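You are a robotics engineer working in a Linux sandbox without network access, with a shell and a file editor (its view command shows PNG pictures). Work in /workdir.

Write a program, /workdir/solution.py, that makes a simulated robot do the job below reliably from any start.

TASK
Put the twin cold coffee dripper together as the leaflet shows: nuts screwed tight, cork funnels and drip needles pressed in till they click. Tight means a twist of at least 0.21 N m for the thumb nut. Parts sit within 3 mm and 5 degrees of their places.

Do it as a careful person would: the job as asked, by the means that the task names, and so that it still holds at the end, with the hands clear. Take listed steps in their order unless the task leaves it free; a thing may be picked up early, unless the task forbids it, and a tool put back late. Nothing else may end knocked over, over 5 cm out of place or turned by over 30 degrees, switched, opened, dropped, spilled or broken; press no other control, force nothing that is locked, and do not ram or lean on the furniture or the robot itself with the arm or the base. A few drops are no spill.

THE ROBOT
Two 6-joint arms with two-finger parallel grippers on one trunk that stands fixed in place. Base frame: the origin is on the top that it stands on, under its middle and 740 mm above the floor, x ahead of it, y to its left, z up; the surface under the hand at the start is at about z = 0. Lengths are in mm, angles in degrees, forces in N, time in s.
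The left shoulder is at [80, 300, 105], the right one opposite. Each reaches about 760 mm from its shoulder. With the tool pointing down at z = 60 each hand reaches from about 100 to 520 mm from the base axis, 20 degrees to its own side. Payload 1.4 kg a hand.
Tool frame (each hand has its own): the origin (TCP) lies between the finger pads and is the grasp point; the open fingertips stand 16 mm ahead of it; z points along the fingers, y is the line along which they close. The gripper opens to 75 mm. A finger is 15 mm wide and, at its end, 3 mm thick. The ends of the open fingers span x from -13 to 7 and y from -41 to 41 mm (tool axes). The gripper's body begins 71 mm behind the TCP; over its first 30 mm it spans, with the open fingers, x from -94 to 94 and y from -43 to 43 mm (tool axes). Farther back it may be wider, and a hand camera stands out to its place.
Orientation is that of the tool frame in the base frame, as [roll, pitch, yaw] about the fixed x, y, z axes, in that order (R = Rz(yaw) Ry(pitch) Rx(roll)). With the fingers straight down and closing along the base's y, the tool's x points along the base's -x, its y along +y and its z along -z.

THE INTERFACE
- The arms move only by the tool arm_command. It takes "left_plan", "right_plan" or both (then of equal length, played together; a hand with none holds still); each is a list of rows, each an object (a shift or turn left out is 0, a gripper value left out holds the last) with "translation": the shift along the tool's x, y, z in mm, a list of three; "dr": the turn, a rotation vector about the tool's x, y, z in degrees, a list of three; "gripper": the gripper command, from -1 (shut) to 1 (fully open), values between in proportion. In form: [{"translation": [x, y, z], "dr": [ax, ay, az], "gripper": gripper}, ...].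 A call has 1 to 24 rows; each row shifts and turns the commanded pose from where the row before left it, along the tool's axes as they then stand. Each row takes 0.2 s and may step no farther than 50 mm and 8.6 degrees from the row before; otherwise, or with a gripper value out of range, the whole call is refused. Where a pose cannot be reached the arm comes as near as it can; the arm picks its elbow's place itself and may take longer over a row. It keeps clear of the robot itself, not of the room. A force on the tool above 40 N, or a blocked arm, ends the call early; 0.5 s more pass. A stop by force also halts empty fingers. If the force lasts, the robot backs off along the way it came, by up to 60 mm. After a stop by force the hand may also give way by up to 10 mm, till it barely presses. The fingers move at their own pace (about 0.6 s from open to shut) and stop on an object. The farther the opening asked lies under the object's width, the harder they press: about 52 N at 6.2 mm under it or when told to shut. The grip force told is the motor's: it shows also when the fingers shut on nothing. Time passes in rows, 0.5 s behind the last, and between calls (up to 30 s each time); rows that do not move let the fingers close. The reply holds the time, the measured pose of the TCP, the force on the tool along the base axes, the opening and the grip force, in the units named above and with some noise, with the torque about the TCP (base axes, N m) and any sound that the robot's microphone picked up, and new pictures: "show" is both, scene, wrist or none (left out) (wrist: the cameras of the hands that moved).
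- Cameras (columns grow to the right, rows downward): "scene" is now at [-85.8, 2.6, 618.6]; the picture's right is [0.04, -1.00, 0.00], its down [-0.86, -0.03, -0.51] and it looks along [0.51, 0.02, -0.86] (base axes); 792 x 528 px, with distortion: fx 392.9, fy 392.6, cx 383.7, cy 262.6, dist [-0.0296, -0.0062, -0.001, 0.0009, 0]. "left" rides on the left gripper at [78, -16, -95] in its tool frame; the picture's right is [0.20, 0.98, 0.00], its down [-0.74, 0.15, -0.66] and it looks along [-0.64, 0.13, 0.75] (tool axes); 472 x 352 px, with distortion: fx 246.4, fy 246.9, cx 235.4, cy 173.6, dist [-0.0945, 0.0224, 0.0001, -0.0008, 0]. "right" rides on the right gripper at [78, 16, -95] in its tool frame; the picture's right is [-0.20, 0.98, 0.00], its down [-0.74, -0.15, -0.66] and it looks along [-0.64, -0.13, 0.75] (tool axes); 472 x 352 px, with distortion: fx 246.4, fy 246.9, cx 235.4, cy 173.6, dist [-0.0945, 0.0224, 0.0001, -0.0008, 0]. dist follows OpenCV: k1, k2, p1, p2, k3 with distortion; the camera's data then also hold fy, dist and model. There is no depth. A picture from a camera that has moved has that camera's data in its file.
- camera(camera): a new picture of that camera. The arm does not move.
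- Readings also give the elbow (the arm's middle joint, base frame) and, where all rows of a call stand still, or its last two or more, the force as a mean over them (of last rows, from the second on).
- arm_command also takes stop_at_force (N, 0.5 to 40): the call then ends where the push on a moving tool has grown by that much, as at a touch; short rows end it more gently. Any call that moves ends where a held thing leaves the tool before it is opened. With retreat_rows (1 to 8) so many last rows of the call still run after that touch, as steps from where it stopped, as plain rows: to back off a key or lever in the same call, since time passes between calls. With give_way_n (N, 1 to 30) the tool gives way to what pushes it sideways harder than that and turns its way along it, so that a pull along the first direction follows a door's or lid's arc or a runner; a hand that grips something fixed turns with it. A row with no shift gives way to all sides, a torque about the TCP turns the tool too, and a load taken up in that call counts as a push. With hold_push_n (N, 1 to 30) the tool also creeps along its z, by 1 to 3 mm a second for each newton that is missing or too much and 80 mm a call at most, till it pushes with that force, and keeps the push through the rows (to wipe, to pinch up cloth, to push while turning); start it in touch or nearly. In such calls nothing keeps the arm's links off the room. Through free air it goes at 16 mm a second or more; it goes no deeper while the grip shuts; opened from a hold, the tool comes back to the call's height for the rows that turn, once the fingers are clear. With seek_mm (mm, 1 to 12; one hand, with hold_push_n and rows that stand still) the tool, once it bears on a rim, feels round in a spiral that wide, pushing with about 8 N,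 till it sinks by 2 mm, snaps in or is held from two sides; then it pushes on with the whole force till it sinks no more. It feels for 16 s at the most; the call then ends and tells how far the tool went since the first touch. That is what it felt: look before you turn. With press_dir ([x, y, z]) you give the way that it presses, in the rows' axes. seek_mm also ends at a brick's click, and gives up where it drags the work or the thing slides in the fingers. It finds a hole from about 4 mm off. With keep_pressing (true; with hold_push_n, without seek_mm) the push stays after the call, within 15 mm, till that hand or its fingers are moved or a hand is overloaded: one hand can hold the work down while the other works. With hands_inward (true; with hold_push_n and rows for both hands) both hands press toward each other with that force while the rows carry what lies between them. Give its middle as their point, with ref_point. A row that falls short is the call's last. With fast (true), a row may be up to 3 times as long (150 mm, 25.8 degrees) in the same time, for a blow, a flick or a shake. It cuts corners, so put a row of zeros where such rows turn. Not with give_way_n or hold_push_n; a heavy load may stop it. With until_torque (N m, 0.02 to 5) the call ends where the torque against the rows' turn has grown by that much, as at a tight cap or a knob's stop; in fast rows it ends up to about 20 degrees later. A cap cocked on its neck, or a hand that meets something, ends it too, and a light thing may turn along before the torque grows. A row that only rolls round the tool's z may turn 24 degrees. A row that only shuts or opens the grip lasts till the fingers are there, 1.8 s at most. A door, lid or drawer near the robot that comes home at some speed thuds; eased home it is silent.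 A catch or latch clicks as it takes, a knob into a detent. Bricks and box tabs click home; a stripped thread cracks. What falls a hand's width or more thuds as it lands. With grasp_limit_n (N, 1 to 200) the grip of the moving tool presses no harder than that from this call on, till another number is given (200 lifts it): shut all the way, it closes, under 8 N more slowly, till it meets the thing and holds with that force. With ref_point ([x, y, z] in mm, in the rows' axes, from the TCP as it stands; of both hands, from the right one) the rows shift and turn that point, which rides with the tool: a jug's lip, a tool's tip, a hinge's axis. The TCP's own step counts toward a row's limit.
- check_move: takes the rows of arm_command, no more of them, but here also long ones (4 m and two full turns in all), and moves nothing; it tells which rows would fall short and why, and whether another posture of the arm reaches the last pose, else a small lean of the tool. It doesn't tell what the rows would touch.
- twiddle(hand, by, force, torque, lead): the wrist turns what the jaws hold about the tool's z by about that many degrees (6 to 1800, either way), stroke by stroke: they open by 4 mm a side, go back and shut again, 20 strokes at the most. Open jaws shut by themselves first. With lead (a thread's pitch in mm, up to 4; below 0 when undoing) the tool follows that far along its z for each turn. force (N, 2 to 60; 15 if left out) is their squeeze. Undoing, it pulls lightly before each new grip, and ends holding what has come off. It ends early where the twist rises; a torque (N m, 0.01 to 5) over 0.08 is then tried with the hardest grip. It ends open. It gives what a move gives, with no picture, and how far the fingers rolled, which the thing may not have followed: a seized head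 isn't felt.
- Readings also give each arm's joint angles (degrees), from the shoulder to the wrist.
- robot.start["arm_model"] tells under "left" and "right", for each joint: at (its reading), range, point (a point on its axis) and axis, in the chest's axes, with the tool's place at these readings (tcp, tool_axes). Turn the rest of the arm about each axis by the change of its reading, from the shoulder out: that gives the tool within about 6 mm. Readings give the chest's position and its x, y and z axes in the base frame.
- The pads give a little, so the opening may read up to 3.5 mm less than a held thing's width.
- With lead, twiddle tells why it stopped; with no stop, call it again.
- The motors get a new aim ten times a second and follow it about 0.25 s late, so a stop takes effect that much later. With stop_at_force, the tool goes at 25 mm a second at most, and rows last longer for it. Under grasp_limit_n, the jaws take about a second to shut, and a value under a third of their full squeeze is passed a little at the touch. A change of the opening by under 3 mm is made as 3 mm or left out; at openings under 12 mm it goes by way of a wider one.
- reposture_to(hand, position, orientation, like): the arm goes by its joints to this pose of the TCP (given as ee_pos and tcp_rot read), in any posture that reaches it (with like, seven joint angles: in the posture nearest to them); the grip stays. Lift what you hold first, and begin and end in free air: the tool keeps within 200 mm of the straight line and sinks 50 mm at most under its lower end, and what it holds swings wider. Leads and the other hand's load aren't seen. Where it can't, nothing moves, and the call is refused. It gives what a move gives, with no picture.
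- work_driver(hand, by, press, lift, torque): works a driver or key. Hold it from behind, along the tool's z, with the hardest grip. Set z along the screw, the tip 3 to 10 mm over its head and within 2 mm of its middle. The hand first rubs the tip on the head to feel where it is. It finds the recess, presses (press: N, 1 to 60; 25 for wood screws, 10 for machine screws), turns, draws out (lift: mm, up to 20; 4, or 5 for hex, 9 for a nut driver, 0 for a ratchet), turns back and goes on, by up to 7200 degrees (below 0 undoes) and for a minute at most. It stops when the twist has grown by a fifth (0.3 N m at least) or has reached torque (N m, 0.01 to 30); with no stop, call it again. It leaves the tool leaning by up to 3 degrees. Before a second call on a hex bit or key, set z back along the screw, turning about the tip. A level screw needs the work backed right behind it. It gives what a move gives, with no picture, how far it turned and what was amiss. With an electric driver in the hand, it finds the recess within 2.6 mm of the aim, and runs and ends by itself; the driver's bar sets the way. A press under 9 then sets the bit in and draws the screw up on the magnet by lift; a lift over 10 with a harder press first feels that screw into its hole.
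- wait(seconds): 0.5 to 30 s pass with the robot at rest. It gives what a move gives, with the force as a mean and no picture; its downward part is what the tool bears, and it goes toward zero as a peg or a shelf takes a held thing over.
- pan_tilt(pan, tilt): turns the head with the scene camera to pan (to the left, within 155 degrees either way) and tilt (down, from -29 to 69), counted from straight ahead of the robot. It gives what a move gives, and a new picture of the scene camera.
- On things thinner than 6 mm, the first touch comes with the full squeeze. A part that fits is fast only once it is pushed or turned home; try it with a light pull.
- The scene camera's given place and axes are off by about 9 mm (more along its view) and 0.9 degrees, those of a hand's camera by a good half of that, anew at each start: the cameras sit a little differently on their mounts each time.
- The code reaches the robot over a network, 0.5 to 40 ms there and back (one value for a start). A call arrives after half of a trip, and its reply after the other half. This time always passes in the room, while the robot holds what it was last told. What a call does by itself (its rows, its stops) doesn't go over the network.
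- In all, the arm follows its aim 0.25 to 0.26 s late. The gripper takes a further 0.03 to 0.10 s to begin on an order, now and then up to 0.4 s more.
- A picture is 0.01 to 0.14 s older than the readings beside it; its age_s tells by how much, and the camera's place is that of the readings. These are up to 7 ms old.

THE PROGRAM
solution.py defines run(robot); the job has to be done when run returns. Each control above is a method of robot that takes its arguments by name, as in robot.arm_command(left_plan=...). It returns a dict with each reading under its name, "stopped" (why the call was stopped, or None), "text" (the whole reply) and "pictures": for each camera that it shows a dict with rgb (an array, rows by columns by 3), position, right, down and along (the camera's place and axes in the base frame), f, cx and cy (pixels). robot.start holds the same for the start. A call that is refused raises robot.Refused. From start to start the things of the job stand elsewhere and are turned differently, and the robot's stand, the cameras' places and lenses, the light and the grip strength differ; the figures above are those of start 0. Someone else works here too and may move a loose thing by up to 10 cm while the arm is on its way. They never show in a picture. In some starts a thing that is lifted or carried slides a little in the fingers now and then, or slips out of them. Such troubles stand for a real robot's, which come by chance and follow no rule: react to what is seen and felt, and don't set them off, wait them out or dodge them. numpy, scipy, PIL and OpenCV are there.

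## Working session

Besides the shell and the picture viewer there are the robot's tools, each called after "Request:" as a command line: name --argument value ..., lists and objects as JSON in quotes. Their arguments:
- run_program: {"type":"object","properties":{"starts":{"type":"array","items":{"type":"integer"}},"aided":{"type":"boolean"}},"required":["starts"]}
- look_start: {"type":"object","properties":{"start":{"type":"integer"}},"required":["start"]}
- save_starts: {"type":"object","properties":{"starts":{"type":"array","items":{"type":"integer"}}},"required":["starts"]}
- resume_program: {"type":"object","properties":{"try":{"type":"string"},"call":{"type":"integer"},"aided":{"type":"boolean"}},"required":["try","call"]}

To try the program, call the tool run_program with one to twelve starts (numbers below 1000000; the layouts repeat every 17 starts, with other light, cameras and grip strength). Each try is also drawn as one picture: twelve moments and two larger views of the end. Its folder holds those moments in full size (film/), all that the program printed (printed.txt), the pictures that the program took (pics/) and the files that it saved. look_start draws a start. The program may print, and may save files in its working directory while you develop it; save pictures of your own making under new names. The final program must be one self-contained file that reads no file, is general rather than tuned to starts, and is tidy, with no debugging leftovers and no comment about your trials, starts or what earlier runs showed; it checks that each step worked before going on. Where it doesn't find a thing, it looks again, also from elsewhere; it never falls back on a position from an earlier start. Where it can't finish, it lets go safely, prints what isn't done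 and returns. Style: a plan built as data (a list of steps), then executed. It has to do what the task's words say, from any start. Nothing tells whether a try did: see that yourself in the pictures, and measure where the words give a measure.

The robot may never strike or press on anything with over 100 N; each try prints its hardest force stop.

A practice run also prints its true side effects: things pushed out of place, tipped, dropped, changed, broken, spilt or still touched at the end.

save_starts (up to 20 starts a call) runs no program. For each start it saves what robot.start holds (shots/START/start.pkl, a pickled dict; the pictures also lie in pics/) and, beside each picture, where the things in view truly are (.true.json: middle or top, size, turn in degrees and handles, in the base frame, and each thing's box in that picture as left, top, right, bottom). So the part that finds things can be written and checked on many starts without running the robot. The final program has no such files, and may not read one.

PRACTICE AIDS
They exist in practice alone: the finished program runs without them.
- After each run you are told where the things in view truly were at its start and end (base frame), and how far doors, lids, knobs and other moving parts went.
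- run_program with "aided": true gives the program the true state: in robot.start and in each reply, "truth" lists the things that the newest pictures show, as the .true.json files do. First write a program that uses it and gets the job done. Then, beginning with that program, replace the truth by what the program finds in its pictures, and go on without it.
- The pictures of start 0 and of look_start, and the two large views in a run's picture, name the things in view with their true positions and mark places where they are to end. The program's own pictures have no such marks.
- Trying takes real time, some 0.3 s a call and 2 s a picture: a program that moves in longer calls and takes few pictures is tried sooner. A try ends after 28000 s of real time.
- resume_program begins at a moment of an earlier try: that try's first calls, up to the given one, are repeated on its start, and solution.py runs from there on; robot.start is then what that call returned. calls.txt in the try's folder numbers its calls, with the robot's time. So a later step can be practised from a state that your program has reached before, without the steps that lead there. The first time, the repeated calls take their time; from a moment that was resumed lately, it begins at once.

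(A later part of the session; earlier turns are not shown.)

```bash
cd /workdir && cat src/a_geometry.py src/b_shapes.py
```

```text
from dataclasses import dataclass, replace

import cv2
import numpy as np
from scipy.optimize import least_squares
from scipy.spatial.transform import Rotation

# ---------------------------------------------------------------------------
# Poses: 4 x 4 matrices, lengths in mm, angles in degrees
# ---------------------------------------------------------------------------
X, Y, Z = 0, 1, 2
UP = np.array([0.0, 0.0, 1.0])
norm = np.linalg.norm
inv = np.linalg.inv


def turn(axis, angle):
    """Rotation about a coordinate axis; an array of angles gives a stack of poses."""
    angle = np.radians(angle)
    pose = np.zeros(np.shape(angle) + (4, 4))
    i, j = (axis + 1) % 3, (axis + 2) % 3
    pose[..., axis, axis] = pose[..., 3, 3] = 1
    pose[..., i, i] = pose[..., j, j] = np.cos(angle)
    pose[..., j, i] = np.sin(angle)
    pose[..., i, j] = -np.sin(angle)
    return pose


def shift(x=0.0, y=0.0, z=0.0):
    pose = np.eye(4)
    pose[:3, 3] = x, y, z
    return pose


def nudge(step, about=(0.0, 0.0, 0.0)):
    """Motion made of a shift (step[:3]) and a rotation vector (step[3:]) about a point."""
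    pose = np.eye(4)
    pose[:3, :3] = cv2.Rodrigues(np.radians(np.asarray(step[3:], float)))[0]
    pose[:3, 3] = step[:3] + (about - pose[:3, :3] @ about)
    return pose


def rotation_vector(pose):
    return Rotation.from_matrix(pose[..., :3, :3]).as_rotvec(degrees=True)


def difference(goal, pose, about):
    """The step for nudge() that takes pose to goal."""
    motion = goal @ inv(pose)
    return np.r_[apply(motion, about) - about, rotation_vector(motion)]


def apply(pose, points):
    return np.asarray(points, float) @ pose[:3, :3].T + pose[:3, 3]


def blend(start, end, share):
    return nudge(share * difference(end, start, start[:3, 3]), start[:3, 3]) @ start


def standing(x, y, z=0.0, yaw=0.0):
    return shift(x, y, z) @ turn(Z, yaw)


def yaw_of(pose):
    return float(np.degrees(np.arctan2(pose[1, 0], pose[0, 0])))


def heading_of(tool):
    return float(np.degrees(np.arctan2(-tool[0, 1], tool[1, 1])))


def tilt_of(pose):
    return float(np.degrees(np.arccos(np.clip(pose[2, 2], -1, 1))))


def wrap(angle, period=360.0):
    return (angle + period / 2) % period - period / 2


def tool_pose(point, heading, lean):
    """Fingers pointing down, leaning towards the heading, and closing level across it."""
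    return shift(*point) @ turn(Z, heading) @ turn(Y, 180.0 - lean)


# ---------------------------------------------------------------------------
# Arm kinematics, in terms of what the motors read
# ---------------------------------------------------------------------------
SIDES = {"left": 1, "right": -1}
JOINT_RANGE = np.array([[-148, 148], [-88, 118], [2, 175], [-88, 88], [-88, 88], [-118, 118]], float)
JOINT_STIFFNESS = np.radians([80e3, 80e3, 80e3, 10e3, 10e3, 10e3])  # N mm per degree
JOINT_AXES = (Z, Y, Y, Y, X, Z)
LINKS = [shift(60, 0, 0), shift(20, 0, 105.1), shift(0, 0, 264), shift(-60, 0, 245), shift(0, 0, 74), shift()]
WRIST_TO_TCP = shift(44, 0, 166.3)
ARM_SPACING = 300.0


def link_poses(joints, side):
    """Poses of the six links and of the tool; joints may be a stack."""
    pose, poses = shift(y=side * ARM_SPACING), []
    for k, (link, axis) in enumerate(zip(LINKS, JOINT_AXES)):
        pose = pose @ link @ turn(axis, joints[..., k])
        poses.append(pose)
    return poses + [pose @ WRIST_TO_TCP]


def inverse_kinematics(tool, side):
    """Joint angles for a tool pose or a stack of them; NaN where the arm is too short."""
    wrist = (tool @ inv(WRIST_TO_TCP))[..., :3, 3] - [LINKS[0][0, 3], side * ARM_SPACING, 0]
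    waist = np.degrees(np.arctan2(wrist[..., 1], wrist[..., 0]))
    rest = turn(Z, -waist) @ tool
    pitch = np.arctan2(rest[..., 0, 2], rest[..., 2, 2]) % (2 * np.pi)
    out = np.hypot(wrist[..., 0], wrist[..., 1]) - LINKS[1][0, 3] - LINKS[4][2, 3] * np.sin(pitch)
    high = wrist[..., 2] - LINKS[1][2, 3] - LINKS[4][2, 3] * np.cos(pitch)
    upper, fore = LINKS[2][2, 3], norm(LINKS[3][:3, 3])
    cosine = (out ** 2 + high ** 2 - upper ** 2 - fore ** 2) / (2 * upper * fore)
    bend = np.arccos(np.where(np.abs(cosine) <= 1, cosine, np.nan))
    shoulder = np.arctan2(out, high) - np.arctan2(fore * np.sin(bend), upper + fore * np.cos(bend))
    elbow = bend - np.arctan2(LINKS[3][0, 3], LINKS[3][2, 3])
    swing = -np.arcsin(np.clip(rest[..., 1, 2], -1, 1))
    roll = np.arctan2(rest[..., 1, 0], rest[..., 1, 1])
    return np.degrees(np.stack([np.radians(waist), shoulder, elbow, pitch - shoulder - elbow, swing, roll], -1))


def joint_margin(joints):
    """Degrees left to the nearest joint limit; far below zero where there is no solution."""
    margin = np.minimum(joints - JOINT_RANGE[:, 0], JOINT_RANGE[:, 1] - joints).min(-1)
    return np.nan_to_num(margin, nan=-99.0)


def weight_torques(joints):
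    """Rough torques (N m) that the arm's own weight puts on its joints."""
    upper, fore, hand = np.moveaxis(np.radians(np.cumsum(joints[..., 1:4], -1)), -1, 0)
    swing = np.radians(joints[..., 4])
    wrist = (0.95 + 0.49 * np.cos(swing)) * np.sin(hand)
    elbow = wrist + 4.66 * np.sin(fore) - 1.39 * np.cos(fore)
    return np.stack([0 * wrist, elbow + 8.16 * np.sin(upper), elbow, wrist, 0.49 * np.sin(swing) * np.cos(hand), 0 * wrist], -1)


# ---------------------------------------------------------------------------
# The shapes of the kit, each in its own frame with z = 0 at its foot
# ---------------------------------------------------------------------------
@dataclass(frozen=True)
class Round:
    """An upright cylinder or tube; a ring where bottom and top are equal."""
    radius: float
    bottom: float
    top: float
    bore: float = 0.0
    y: float = 0.0

    def lines(self, eye, spacing):
        lines = []
        for radius, z in {(self.radius, self.bottom), (self.radius, self.top), (self.bore, self.top)}:
            if radius:
                a = np.linspace(0, 2 * np.pi, max(10, int(2 * np.pi * radius / spacing)), endpoint=False)
                lines.append(np.c_[radius * np.cos(a), self.y + radius * np.sin(a), 0 * a + z, -np.sin(a), np.cos(a), 0 * a])
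        towards = np.arctan2(eye[1] - self.y, eye[0])
        half = np.arccos(min(1.0, self.radius / max(1e-6, np.hypot(eye[0], eye[1] - self.y))))
        for a in (towards - half, towards + half):
            x, y = self.radius * np.cos(a), self.y + self.radius * np.sin(a)
            lines.append(segment((x, y, self.bottom), (x, y, self.top), spacing))
        return lines

    def crossing(self, start, way, inset):
        """Where along start + t * way a ray is within the outline seen from above."""
        flat = start[:, :2] - [0, self.y]
        a, b = (way[:, :2] ** 2).sum(1), (flat * way[:, :2]).sum(1)
        root = np.sqrt(np.maximum(b * b - a * ((flat ** 2).sum(1) - (self.radius - inset) ** 2), 0))
        return (-b - root) / a, (-b + root) / a

    def side_distance(self, points):
        radial = np.hypot(points[..., 0], points[..., 1] - self.y)
        return np.maximum(radial - self.radius, self.bore - radial) if self.bore else radial - self.radius


@dataclass(frozen=True)
class Block:
    """A box given by its half lengths; a rectangle where bottom and top are equal."""
    half_x: float
    half_y: float
    bottom: float
    top: float
    y: float = 0.0

    def lines(self, eye, spacing):
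        corners = [(i * self.half_x, self.y + j * self.half_y) for i, j in ((1, 1), (-1, 1), (-1, -1), (1, -1))]
        lines = []
        for a, b in zip(corners, corners[1:] + corners[:1]):
            lines += [segment((*a, z), (*b, z), spacing) for z in {self.bottom, self.top}]
            lines.append(segment((*a, self.bottom), (*a, self.top), spacing))
        return lines

    def crossing(self, start, way, inset):
        flat, half = start[:, :2] - [0, self.y], np.array([self.half_x, self.half_y]) - inset
        a, b = (-half - flat) / way[:, :2], (half - flat) / way[:, :2]
        return np.minimum(a, b).max(1), np.maximum(a, b).min(1)

    def side_distance(self, points):
        return corner_distance(np.abs(points[..., 0]) - self.half_x, np.abs(points[..., 1] - self.y) - self.half_y)


def segment(start, end, spacing):
    """Points along a straight edge, each followed by the edge's direction."""
    start, way = np.asarray(start, float), np.subtract(end, start)
    count = int(norm(way) / spacing)
    points = start + way * ((np.arange(count) + 0.5) / max(count, 1))[:, None]
    return np.c_[points, np.tile(way / max(norm(way), 1e-9), (count, 1))]


def corner_distance(a, b):
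    return np.hypot(np.maximum(a, 0), np.maximum(b, 0)) + np.minimum(np.maximum(a, b), 0)


def both(shape):
    return [shape, replace(shape, y=-shape.y)]


class Shape:
    """Solids, and marks that only show as edges; surface points outline it for keeping clear."""

    def __init__(self, solids, marks=(), clear=False):
        self.solids, self.marks, self.clear = solids, marks, clear
        self.height = max(solid.top for solid in solids)
        eyes = [np.array([x, y, 0.0]) for x, y in ((1e4, 0), (0, 1e4))]
        points = np.vstack([line[:, :3] for solid in solids for eye in eyes for line in solid.lines(eye, 12)])
        self.surface = points[np.unique(np.round(points / 8), axis=0, return_index=True)[1]]
        self.extent = norm(points, axis=1).max() + 12


STATION, POST = 50.0, 115.0  # distances of a flask and of a leg from the middle of the base
SHAPES = {
    "base": Shape([Block(55, 145, 0, 24)], both(Round(28.5, 24, 24, y=STATION)) + both(Block(28.5, 8.5, 24, 24, y=POST))),
    "leg rack": Shape([Block(37, 75, 0, 18)]),
    "needle rack": Shape([Block(15, 45, 0, 24)]),
    "flask": Shape([Round(27, 0, 72, 24.5)], clear=True),
    "cork": Shape([Round(28, 7.6, 16), Round(24, 0, 7.6)]),
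    "leg": Shape([Block(28, 8, 0, 118), Round(3, 118, 144)]),
    "shelf": Shape([Block(29, 132, 0, 10)], both(Round(20, 10, 10, y=STATION)) + both(Round(4, 10, 10, y=POST))),
    "nut": Shape([Round(13, 0, 16)], [Round(3.1, 16, 16)]),
    "cup": Shape([Round(27, 18, 68, 24), Round(15, 0, 18)]),
    "filter": Shape([Round(23, 0, 3), Round(2, 3, 46), Round(6, 46, 60)]),
    "tank": Shape([Round(28, 7, 95, 25.5), Round(22.5, 0, 7)], clear=True),
    "needle": Shape([Round(6, 68, 88), Round(3, 0, 68), Round(8, 16, 19)]),
    "lid": Shape([Round(28, 7.5, 16, 8), Round(24, 0, 7.5, 8)]),
}


@dataclass(eq=False)
class Thing:
    kind: str
    pose: np.ndarray
    shape: Shape = None
    loose: bool = True

    def __post_init__(self):
        self.shape = self.shape or SHAPES[self.kind]

    @property
    def foot(self):
        return self.pose[:3, 3]

    def edges(self, eye, spacing):
        """Points on the edges that show from the eye, and the directions of the edges there."""
        local_eye = apply(inv(self.pose), eye)
        lines = np.vstack([line for piece in [*self.shape.solids, *self.shape.marks] for line in piece.lines(local_eye, spacing)])
        points, directions = apply(self.pose, lines[:, :3]), lines[:, 3:] @ self.pose[:3, :3].T
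        shown = ~self.hides(points, eye)
        return points[shown], directions[shown]

    def hides(self, points, eye, inset=0.3):
        start = apply(inv(self.pose), points)
        way = apply(inv(self.pose), eye) - start
        way[np.abs(way) < 1e-9] = 1e-9
        hidden = np.zeros(len(points), bool)
        for solid in self.shape.solids:
            a, b = (solid.bottom + inset - start[:, 2]) / way[:, 2], (solid.top - inset - start[:, 2]) / way[:, 2]
            enter, leave = solid.crossing(start, way, inset)
            hidden |= np.maximum(np.maximum(np.minimum(a, b), enter), 0) < np.minimum(np.minimum(np.maximum(a, b), leave), 1)
        return hidden

    def distance(self, points):
        local = apply(inv(self.pose), points)
        height = local[..., 2]
        return np.min([corner_distance(s.side_distance(local), np.maximum(s.bottom - height, height - s.top)) for s in self.shape.solids], 0)
```

```bash
cd /workdir && cat src/c_vision.py src/d_arm.py
```

```text
# ---------------------------------------------------------------------------
# Pictures, and fitting the edges of known shapes to them
# ---------------------------------------------------------------------------
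class View:
    """One picture with the pose of the camera that took it."""

    def __init__(self, picture):
        self.rgb = picture["rgb"]
        self.pose = shift(*picture["position"])
        self.pose[:3, :3] = Rotation.from_matrix(np.c_[picture["right"], picture["down"], picture["along"]]).as_matrix()
        self.focal = np.array([picture["f"], picture.get("fy", picture["f"])])
        self.centre = np.array([picture["cx"], picture["cy"]])
        self.distortion = np.asarray(picture.get("dist", np.zeros(5)), float)
        self.masked = np.zeros(self.rgb.shape[:2], np.uint8)
        smooth = cv2.GaussianBlur(20 * np.sqrt(self.rgb.astype(np.float32) + 8), (0, 0), 0.6)
        self.gradient = [cv2.Sobel(smooth, -1, dx, 1 - dx) / 8 for dx in (1, 0)]

    @property
    def eye(self):
        return self.pose[:3, 3]

    def to_pixels(self, local):
        flat = local[..., :2] / np.maximum(local[..., 2:], 1e-3)
        x, y = flat[..., 0], flat[..., 1]
        r2 = np.minimum(x * x + y * y, 3)
        k1, k2, p1, p2 = self.distortion[:4]
        gain = 1 + r2 * (k1 + r2 * k2)
        bent = [x * gain + 2 * p1 * x * y + p2 * (r2 + 2 * x * x), y * gain + p1 * (r2 + 2 * y * y) + 2 * p2 * x * y]
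        return np.stack(bent, -1) * self.focal + self.centre

    def project(self, points):
        return self.to_pixels(apply(inv(self.pose), points))

    def shows(self, points):
        """Which points fall within the picture and not on a masked part of it."""
        local = apply(inv(self.pose), points)
        pixels = self.to_pixels(local)
        size = np.array(self.rgb.shape[1::-1])
        inside = (local[..., 2] > 20) & ((pixels > 3) & (pixels < size - 4)).all(-1)
        index = np.clip(np.round(pixels), 0, size - 1).astype(int)
        return inside & (self.masked[index[..., 1], index[..., 0]] == 0)

    def mask_hull(self, points, margin):
        hull = cv2.convexHull(np.clip(self.project(points), -2e4, 2e4).round().astype(np.int32))
        cv2.fillConvexPoly(self.masked, hull, 1)
        cv2.polylines(self.masked, [hull], True, 1, 2 * margin + 1)

    def normals(self, points, directions):
        along = self.project(points + 0.2 * directions) - self.project(points)
        return along[..., ::-1] * [1, -1] / np.maximum(norm(along, axis=-1, keepdims=True), 1e-9)

    def contrast(self, pixels, normals):
        """Strength of the edge across the normals, less what runs the other way."""
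        gx, gy = (sample(image, pixels) for image in self.gradient)
        nx, ny = normals[..., :1], normals[..., 1:]
        across, along = (np.sqrt((g * g).mean(-1)) for g in (gx * nx + gy * ny, gx * ny - gy * nx))
        return across - 0.5 * along

    def visible_edges(self, thing, others, pixel_spacing=3.0):
        spacing = np.clip(pixel_spacing * norm(thing.foot - self.eye) / self.focal[0], 1.0, 12.0)
        points, directions = thing.edges(self.eye, spacing)
        keep = self.shows(points)
        for other in others:
            if other is not thing and keep.any():
                keep[keep] = ~other.hides(points[keep], self.eye)
        return points[keep], directions[keep]

    def nearest_edges(self, points, normals, reach):
        """Offsets in pixels from the points to the nearest strong edges, and their strengths."""
        steps = np.arange(-reach - 0.5, reach + 0.6, 0.5)
        profile = self.contrast(self.project(points)[:, None] + normals[:, None] * steps[:, None], normals[:, None])
        peaks = (profile[:, 1:-1] >= profile[:, :-2]) & (profile[:, 1:-1] > profile[:, 2:])
        merit = peaks * np.minimum(profile[:, 1:-1], 12) * np.exp(-((steps[1:-1] / reach) ** 2))
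        best, rows = merit.argmax(1) + 1, np.arange(len(points))
        before, top, after = (profile[rows, best + k] for k in (-1, 0, 1))
        offsets = steps[best] + 0.25 * (before - after) / np.minimum(before - 2 * top + after, -1e-6)
        return np.clip(offsets, -reach, reach), np.where(merit.max(1) > 0, top, 0)

    def evidence(self, points, directions, reach):
        """Normal equations for a small motion of the points in the camera's frame."""
        if not len(points):
            return np.zeros((6, 6)), np.zeros(6)
        normals = self.normals(points, directions)
        offsets, strengths = self.nearest_edges(points, normals, reach)
        local = apply(inv(self.pose), points)
        pixels = self.to_pixels(local)
        slope = np.stack([((self.to_pixels(local + 0.01 * axis) - pixels) * normals).sum(1) / 0.01 for axis in np.eye(3)], 1)
        jacobian = np.c_[slope, np.radians(np.cross(local, slope))]
        weights = np.clip(strengths - FAINT_EDGE, 0, 3) / 3 / (1 + (offsets / max(0.4, reach / 3)) ** 2)
        return jacobian.T @ (jacobian * weights[:, None]), jacobian.T @ (weights * offsets)

    def agreement(self, thing, others, reach=1.0):
        """Share of the thing's visible edges that the picture bears out, and how many there are."""
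        points, directions = self.visible_edges(thing, others)
        if not len(points):
            return 0.0, 0
        offsets, strengths = self.nearest_edges(points, self.normals(points, directions), reach + 1)
        return float(np.mean((np.abs(offsets) < reach) & (strengths > 2 * FAINT_EDGE))), len(points)

    def best_motion(self, points, directions, motions):
        """Which of the motions puts the edge points best on edges of the picture."""
        moved = points @ motions[:, :3, :3].transpose(0, 2, 1) + motions[:, None, :3, 3]
        strengths = self.contrast(self.project(moved), self.normals(points, directions)[None])
        return motions[np.clip(strengths, 0, 5).mean(1).argmax()]


FAINT_EDGE = 0.7


def sample(image, pixels):
    flat = np.ascontiguousarray(pixels, np.float32).reshape(-1, 2)
    padded = np.resize(flat, (-(-len(flat) // 1024), 1024, 2))
    values = cv2.remap(image, padded, None, cv2.INTER_LINEAR, borderMode=cv2.BORDER_REPLICATE)
    return values.reshape(padded.shape[0] * 1024, -1)[:len(flat)].reshape(pixels.shape[:-1] + (-1,))


def adjust(pairs, others, assign, spread, reaches, start=None):
    """Fit parameters so that things lie on their edges in the pictures.

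    pairs lists (view, thing); assign(values) sets the poses of both from the parameters,
    whose prior is zero with the given spread. Returns the values and their uncertainty.
    """
    spread = np.asarray(spread, float)
    values = np.zeros(len(spread)) if start is None else np.array(start, float)

    def relative(trial):
        assign(trial)
        return np.array([inv(view.pose) @ thing.pose for view, thing in pairs])

    for reach in reaches:
        back = inv(relative(values))
        motions = np.array([relative(values + 1e-3 * unit) @ back for unit in np.eye(len(values))])
        spin = np.degrees(motions[..., [2, 0, 1], [1, 2, 0]] - motions[..., [1, 2, 0], [2, 0, 1]]) / 2
        slopes = np.concatenate([motions[..., :3, 3], spin], -1) / 1e-3
        assign(values)
        matrix, vector = np.diag(spread ** -2), -values * spread ** -2
        for k, (view, thing) in enumerate(pairs):
            information, pull = view.evidence(*view.visible_edges(thing, others), reach)
            matrix += slopes[:, k] @ information @ slopes[:, k].T
            vector += slopes[:, k] @ pull
        values = values + np.linalg.solve(matrix, vector)
    assign(values)
    return values, np.sqrt(np.diag(inv(matrix)))


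def align(view, things, others, frame, spread, reaches=(4, 3, 2, 1.5, 1.5), search=None):
    """Move things together onto their edges; spread and search are shifts and turns in a frame."""
    poses = [thing.pose for thing in things]

    def assign(step):
        for thing, pose in zip(things, poses):
            thing.pose = frame @ nudge(step) @ inv(frame) @ pose

    start = np.zeros(6)
    if search is not None:
        points, directions = (np.vstack(part) for part in zip(*[view.visible_edges(thing, others, 5) for thing in things]))
        if len(points):
            motion = view.best_motion(points, directions, frame @ search @ inv(frame))
            start = difference(inv(frame) @ motion @ frame, np.eye(4), np.zeros(3))
    return adjust([(view, thing) for thing in things], others, assign, np.maximum(spread, 1e-3), reaches, start)


def motion_grid(*ranges):
    """All combinations of six (extent, step) ranges, as a stack of motions."""
    axes = [np.arange(-round(r[0] / r[1]), round(r[0] / r[1]) + 1) * r[1] if r else np.zeros(1) for r in ranges]
    steps = np.stack(np.meshgrid(*axes), -1).reshape(-1, 6)
    motions = np.tile(np.eye(4), (len(steps), 1, 1))
    motions[:, :3, :3] = Rotation.from_rotvec(steps[:, 3:], degrees=True).as_matrix()
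    motions[:, :3, 3] = steps[:, :3]
    return motions


# ---------------------------------------------------------------------------
# The arms
# ---------------------------------------------------------------------------
class Trouble(Exception):
    """A step did not go as planned."""


FULL_OPENING = 75.0
JOINT_FRICTION = np.array([0.2, 0.45, 0.35, 0.5, 0.4, 0.45])  # degrees by which a joint trails its aim
JOINT_LEVER = np.radians([450, 450, 400, 260, 200, 100])  # mm that the hand moves for a degree
JOINT_FLEX = np.array([0, 0.06, 0.04, 0.7, 0.7, 0])  # degrees per N m that the motors do not see
TRAVEL_POSTURE = np.array([0.0, -30.0, 90.0, 78.0, 0.0, 0.0])

# The left hand's camera and fingers in its tool frame; the right hand is their mirror image.
CAMERA_MOUNT = shift(77.85, -16.15, -95.2)
CAMERA_MOUNT[:3, :3] = Rotation.from_matrix([[0.2028, -0.7388, -0.6426], [0.9792, 0.1535, 0.1326], [0, -0.6561, 0.7546]]).as_matrix()
FINGER_HULL = np.array([[5.5, 0, 16.5], [5.5, 3, 16.5], [5.7, 7.7, -12], [6, 25, -52], [6, 25, -74], [-60, 25, -64],
                        [-60, 3, -46], [-8.5, 3, 12.5], [-8.5, 0, 12.5], [-60, 0, -46], [-60, 0, -64], [6, 0, -64]])
FINGER_OUTLINES = {
    -1: [[(5.4, -2.8, 16.15), (5.7, -7.65, -11.8), (5.85, -25.2, -54.2), (6.1, -25, -62.1), (-59.7, -24.8, -62.4)],
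         [(5.4, -2.8, 16.15), (3.8, -0.3, 17.5), (-9.3, 0.3, 10.6), (-60, -3.1, -46.2)]],
    1: [[(4.5, 0.3, 15.85), (5.2, 3, 16.2), (5.5, 7.7, -11.5), (4.9, 23.8, -48.5), (3.5, 25.4, -73.85)],
        [(4.5, 0.3, 15.85), (-6.7, -0.4, 13.7), (-52.1, 2, -37.55)],
        [(6.7, -34.7, -64.4), (7.15, -22.8, -64.4)], [(-2.2, -35.5, -64.3), (-20, -35.3, -63.9)]],
}
LINK_BALLS = {
    1: [(0, 0, z, 46) for z in (0, 40, 80, 125, 170, 215, 264)],
    2: [(-40, 0, 40, 44)] + [(-60, 0, z, 36) for z in (85, 125, 165, 205)],
    3: [(0, 0, 0, 42), (0, 0, 40, 42)],
    5: [(0, 0, 0, 42), (0, 0, 40, 40)],
}
HAND_BALLS = [(x, y, -82, 21) for x in (-76, -44, -12) for y in (-26, 0, 26)]


def polyline(corners, spacing):
    return np.vstack([segment(a, b, spacing) for a, b in zip(corners, corners[1:])])


@dataclass(eq=False)
class Fingers:
    """The outline of a hand's own fingers, as a thing that edges can be fitted to."""
    lines: np.ndarray
    pose: np.ndarray
    foot = np.zeros(3)

    def edges(self, eye, spacing):
        return self.lines[:, :3], self.lines[:, 3:]


class Arm:
    """One arm: where its hand truly is, given what the motors read, and how to move it."""

    # Joint offsets (degrees), shift (mm) and tilt (degrees) of the arm's foot, and joint flex beyond the usual.
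    ERROR_SPREAD = np.array([0.5, 0.5, 0.5, 4, 4, 4, 8, 8, 4, 0.5, 0.5, 0.3, 0.04, 0.04, 0.3, 0.3])

    def __init__(self, robot, name):
        self.robot, self.name, self.side = robot, name, SIDES[name]
        self.mirror = np.diag([1.0, self.side, 1.0, 1.0])
        self.mount = self.mirror @ CAMERA_MOUNT @ np.diag([self.side, 1.0, 1.0, 1.0])
        self.errors = np.zeros(len(self.ERROR_SPREAD))
        self.load = None
        self.grip = None  # pose of the load in the tool frame
        self.read(robot.start)
        self.aim = self.joints

    # -- where the hand is --------------------------------------------------

    def read(self, reply):
        tool = shift(*reply[f"{self.name}_ee_pos"])
        tool[:3, :3] = Rotation.from_euler("xyz", reply[f"{self.name}_tcp_rot"], degrees=True).as_matrix()
        self.joints = inverse_kinematics(tool, self.side)
        self.opening = reply[f"{self.name}_grip_width"]
        self.reply = reply
        if self.load:
            self.load.pose = self.tool() @ self.grip
        return reply

    def footing(self):
        return nudge(self.errors[6:12], np.array([LINKS[0][0, 3], self.side * ARM_SPACING, 0]))

    def misreading(self, joints):
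        """By how much the joints truly stand beyond their readings."""
        return self.errors[:6] + (JOINT_FLEX + np.r_[0, self.errors[12:], 0]) * weight_torques(joints)

    def links(self, joints):
        footing = self.footing()
        return [footing @ pose for pose in link_poses(joints + self.misreading(joints), self.side)]

    def tool(self, joints=None):
        return self.links(self.joints if joints is None else joints)[-1]

    def joints_for(self, tool):
        joints = inverse_kinematics(inv(self.footing()) @ tool, self.side)
        return joints - self.misreading(joints - self.misreading(joints))

    def jacobian(self, joints, point):
        """Shift of a point (mm) and turn (degrees) of the hand for a degree of each joint."""
        links = self.links(joints)
        axes = np.array([link[:3, axis] for link, axis in zip(links, JOINT_AXES)])
        levers = point - np.array([link[:3, 3] for link in links[:6]])
        return np.c_[np.radians(np.cross(axes, levers)), axes].T

    def finger_points(self, corners, sign, opening):
        return (np.asarray(corners, float) + [0, sign * opening / 2, 0]) * [1, self.side, 1]

    def hand_balls(self, opening):
        """Balls (x, y, z, radius) in the tool frame that cover the gripper and its camera."""
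        outline = np.vstack([FINGER_HULL, polyline([*FINGER_HULL, FINGER_HULL[0]], 7)[:, :3]])
        fingers = np.vstack([self.finger_points(outline * [1, sign, 1], sign, opening) for sign in (1, -1)])
        stalk = np.linspace(self.mount[:3, 3], [0, 0, -110], 5)
        return np.vstack([np.c_[fingers, np.zeros(len(fingers))], HAND_BALLS, np.c_[stalk, [16, 9, 9, 9, 9]]])

    # -- pictures -------------------------------------------------------------

    def view(self, reply=None):
        """The hand camera's picture, from the given reply or newly taken, with the fingers masked."""
        reply = reply or self.robot.camera(camera=self.name)
        view = View(reply["pictures"][self.name])
        view.pose = self.mount
        for sign in (1, -1):
            view.mask_hull(self.finger_points(FINGER_HULL * [1, sign, 1], sign, self.opening), 2)
        view.mask_hull(np.array([(x, y, z) for x in (-70, 7) for y in (-60, 60) for z in (-70, -74)], float), 3)
        view.joints = self.joints
        view.pose = self.tool() @ self.mount
        return view

    def find_camera_mount(self, view):
        """Fit the camera's place on the hand to the outline of the open fingers."""
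        lines = np.vstack([polyline(self.finger_points(corners, sign, self.opening), 2.0)
                           for sign, outlines in FINGER_OUTLINES.items() for corners in outlines])
        fingers, nominal = Fingers(lines, np.eye(4)), self.mount
        view.pose, view.masked = nominal, np.zeros_like(view.masked)
        align(view, [fingers], [], nominal, [4, 4, 4, 0.6, 0.6, 0.6], (4, 3, 3, 2, 2, 1.5, 1.5), motion_grid((10, 1), (10, 1), (10, 2), 0, 0, 0))
        self.mount = inv(fingers.pose) @ nominal

    # -- moving ---------------------------------------------------------------

    def follow(self, waypoints, opening=None, rest=1, pace=1.0, **options):
        """Send the joints' aim through the waypoints. Returns the last reply."""
        aims = [self.aim]
        for waypoint in waypoints:
            start, count = aims[-1], 1
            while not fits_rows(link_poses(np.linspace(start, waypoint, count + 1), self.side)[-1], pace):
                count += 1 + count // 8
            aims += list(np.linspace(start, waypoint, count + 1)[1:])
        aims += [aims[-1]] * max(rest, 2 - len(aims))
        poses = link_poses(np.array(aims), self.side)[-1]
        steps = inv(poses[:-1]) @ poses[1:]
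        rows = [{"translation": step[:3, 3].tolist(), "dr": spin.tolist()} for step, spin in zip(steps, rotation_vector(steps))]
        if opening is not None:
            rows[0]["gripper"] = float(np.clip(2 * opening / FULL_OPENING - 1, -1, 1))
        show = options.pop("show", "none")
        for first in range(0, len(rows), 24):
            last = min(first + 24, len(rows))
            reply = self.read(self.robot.arm_command(**{f"{self.name}_plan": rows[first:last]}, show=show if last == len(rows) else "none", **options))
            self.aim = aims[last]
            if reply["stopped"] or "out of reach" in reply["text"]:
                self.aim = self.joints
                raise Trouble(f"the {self.name} arm was stopped: {reply['stopped'] or 'out of reach'}")
        return reply

    def resync(self, joints=None):
        """Give the arm an absolute aim, which rows alone cannot."""
        joints = self.joints if joints is None else joints
        pose = link_poses(joints, self.side)[-1]
        angles = Rotation.from_matrix(pose[:3, :3]).as_euler("xyz", degrees=True)
        self.read(self.robot.reposture_to(hand=self.name, position=pose[:3, 3].tolist(), orientation=angles.tolist()))
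        self.aim = joints

    def line(self, start, end, spacing=8.0):
        """Joint angles along a straight move of the tool."""
        step = difference(end, start, start[:3, 3])
        count = int(np.ceil(max(norm(step[:3]) / spacing, norm(step[3:]) / 4, 1)))
        return self.joints_for(np.array([blend(start, end, (k + 1) / count) for k in range(count)]))


def fits_rows(poses, pace):
    steps = inv(poses[:-1]) @ poses[1:]
    return norm(steps[:, :3, 3], axis=1).max() <= 45 * pace and norm(rotation_vector(steps), axis=1).max() <= 8 * pace


# ---------------------------------------------------------------------------
# Keeping clear of things
# ---------------------------------------------------------------------------
ROBOT_BODY = [Thing("mast", standing(-40, 0), Shape([Round(52, 0, 700)]), False)] + [
    Thing("arm foot", standing(60, side * ARM_SPACING), Shape([Round(60, 0, 150), Block(38, 102, 0, 8)]), False) for side in (1, -1)]
SELF_GAP = 12.0  # the robot refuses to come nearer than this to its own upper arm


def gaps(points, radii, obstacles):
    """For each of a stack of point sets, the smallest gap to the obstacles, up to 60 mm."""
    gap = np.full(len(points), 60.0)
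    for thing in obstacles:
        near = np.abs(points - thing.foot).max(-1) < thing.shape.extent + 60 + radii
        if near.any():
            distance = np.full(near.shape, np.inf)
            distance[near] = thing.distance(points[near])
            gap = np.minimum(gap, (distance - radii).min(1))
    return gap


class Clearance:
    """Tells how far an arm in given postures, with what it carries, stays from everything else."""

    def __init__(self, arm, obstacles, opening, load=None, grip=None, mates=()):
        self.arm = arm
        self.obstacles = [thing for thing in obstacles if thing is not load]
        self.hand = arm.hand_balls(opening)
        self.cargo = apply(grip, load.shape.surface) if load else np.zeros((0, 3))
        self.mates = mates

    def __call__(self, joints):
        joints = np.atleast_2d(joints)
        usable = joint_margin(joints) > 0
        links = self.arm.links(np.where(usable[:, None], joints, TRAVEL_POSTURE))

        def carried(link, points):
            return points[:, :3] @ links[link][:, :3, :3].transpose(0, 2, 1) + links[link][:, None, :3, 3]

        balls = {link: np.array(found, float) for link, found in LINK_BALLS.items()}
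        limbs = np.concatenate([carried(link, found) for link, found in balls.items()], 1)
        limb_radii = np.concatenate([found[:, 3] for found in balls.values()])
        hand, radii = carried(6, self.hand), self.hand[:, 3]
        gap = np.minimum(gaps(hand, radii, self.obstacles + ROBOT_BODY), (hand[..., 2] - radii).min(1))
        upper = len(balls[1])
        gap = np.minimum(gap, gaps(limbs[:, 2:upper], limb_radii[2:upper], self.obstacles + ROBOT_BODY[:1]))
        gap = np.minimum(gap, gaps(limbs[:, upper:], limb_radii[upper:], self.obstacles + ROBOT_BODY))
        gap = np.minimum(gap, (limbs[..., 2] - limb_radii).min(1))
        if len(self.cargo):
            cargo = carried(6, self.cargo)
            gap = np.minimum(gap, gaps(cargo, 0.0, [thing for thing in self.obstacles if thing not in self.mates] + ROBOT_BODY))
            if not self.mates:
                gap = np.minimum(gap, cargo[..., 2].min(1))
            hand, radii = np.concatenate([hand, cargo], 1), np.r_[radii, np.zeros(len(self.cargo))]
        to_upper_arm = norm(hand[:, :, None] - limbs[:, None, :upper], axis=-1).min(-1) - radii - limb_radii[0] - SELF_GAP
        return np.where(usable, np.minimum(gap, to_upper_arm.min(1)), -99.0)


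def travel(a, b):
    return norm((np.asarray(a) - b) * JOINT_LEVER, axis=-1)


def find_route(start, goal, clearance, room=28.0):
    """Waypoints from one posture to another that keep room around the arm, less near both ends."""
    start_gap, goal_gap = clearance(np.array([start, goal])) - 1.5

    def free(a, b):
        path = np.linspace(a, b, int(travel(a, b) / 14) + 2)
        needed = np.minimum(room, np.minimum(start_gap + 0.12 * travel(path, start), goal_gap + 0.12 * travel(path, goal)))
        return all((clearance(path[k::3]) >= needed[k::3]).all() for k in range(min(3, len(path))))

    if free(start, goal):
        return [goal]
    random = np.random.default_rng(0)
    raised = [np.r_[end[0], TRAVEL_POSTURE[1:]] for end in (start, goal)]
    vias = [end + share * (high - end) for share in (0.25, 0.5, 1.0) for end, high in zip((start, goal), raised)]
    vias[4:4] = [(start + goal) / 2 + share * ((raised[0] + raised[1]) - (start + goal)) / 2 for share in (0.3, 0.6)]
    trees = [[[start]], [[goal]]]
    for attempt in range(250):
        if attempt < len(vias):
            via = vias[attempt]
        else:
            ends = random.permutation([start, goal, *raised])
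            via = ends[0] + random.uniform(0, 0.7) * (ends[1] - ends[0]) + random.normal(0, [12, 10, 10, 12, 10, 15])
        if clearance(via)[0] < min(room, start_gap + 0.12 * travel(via, start), goal_gap + 0.12 * travel(via, goal)):
            continue
        branches = []
        for tree in trees:
            nearest = sorted(tree, key=lambda branch: travel(branch[-1], via) + 40 * len(branch))[:3]
            branch = next((branch for branch in nearest if free(branch[-1], via)), None)
            if branch:
                tree.append(branch + [via])
                branches.append(branch)
        if len(branches) == 2:
            return (branches[0] + [via] + branches[1][::-1])[1:]
    if room > 10:
        return find_route(start, goal, clearance, room / 2)
    raise Trouble("no free way for the arm")
```

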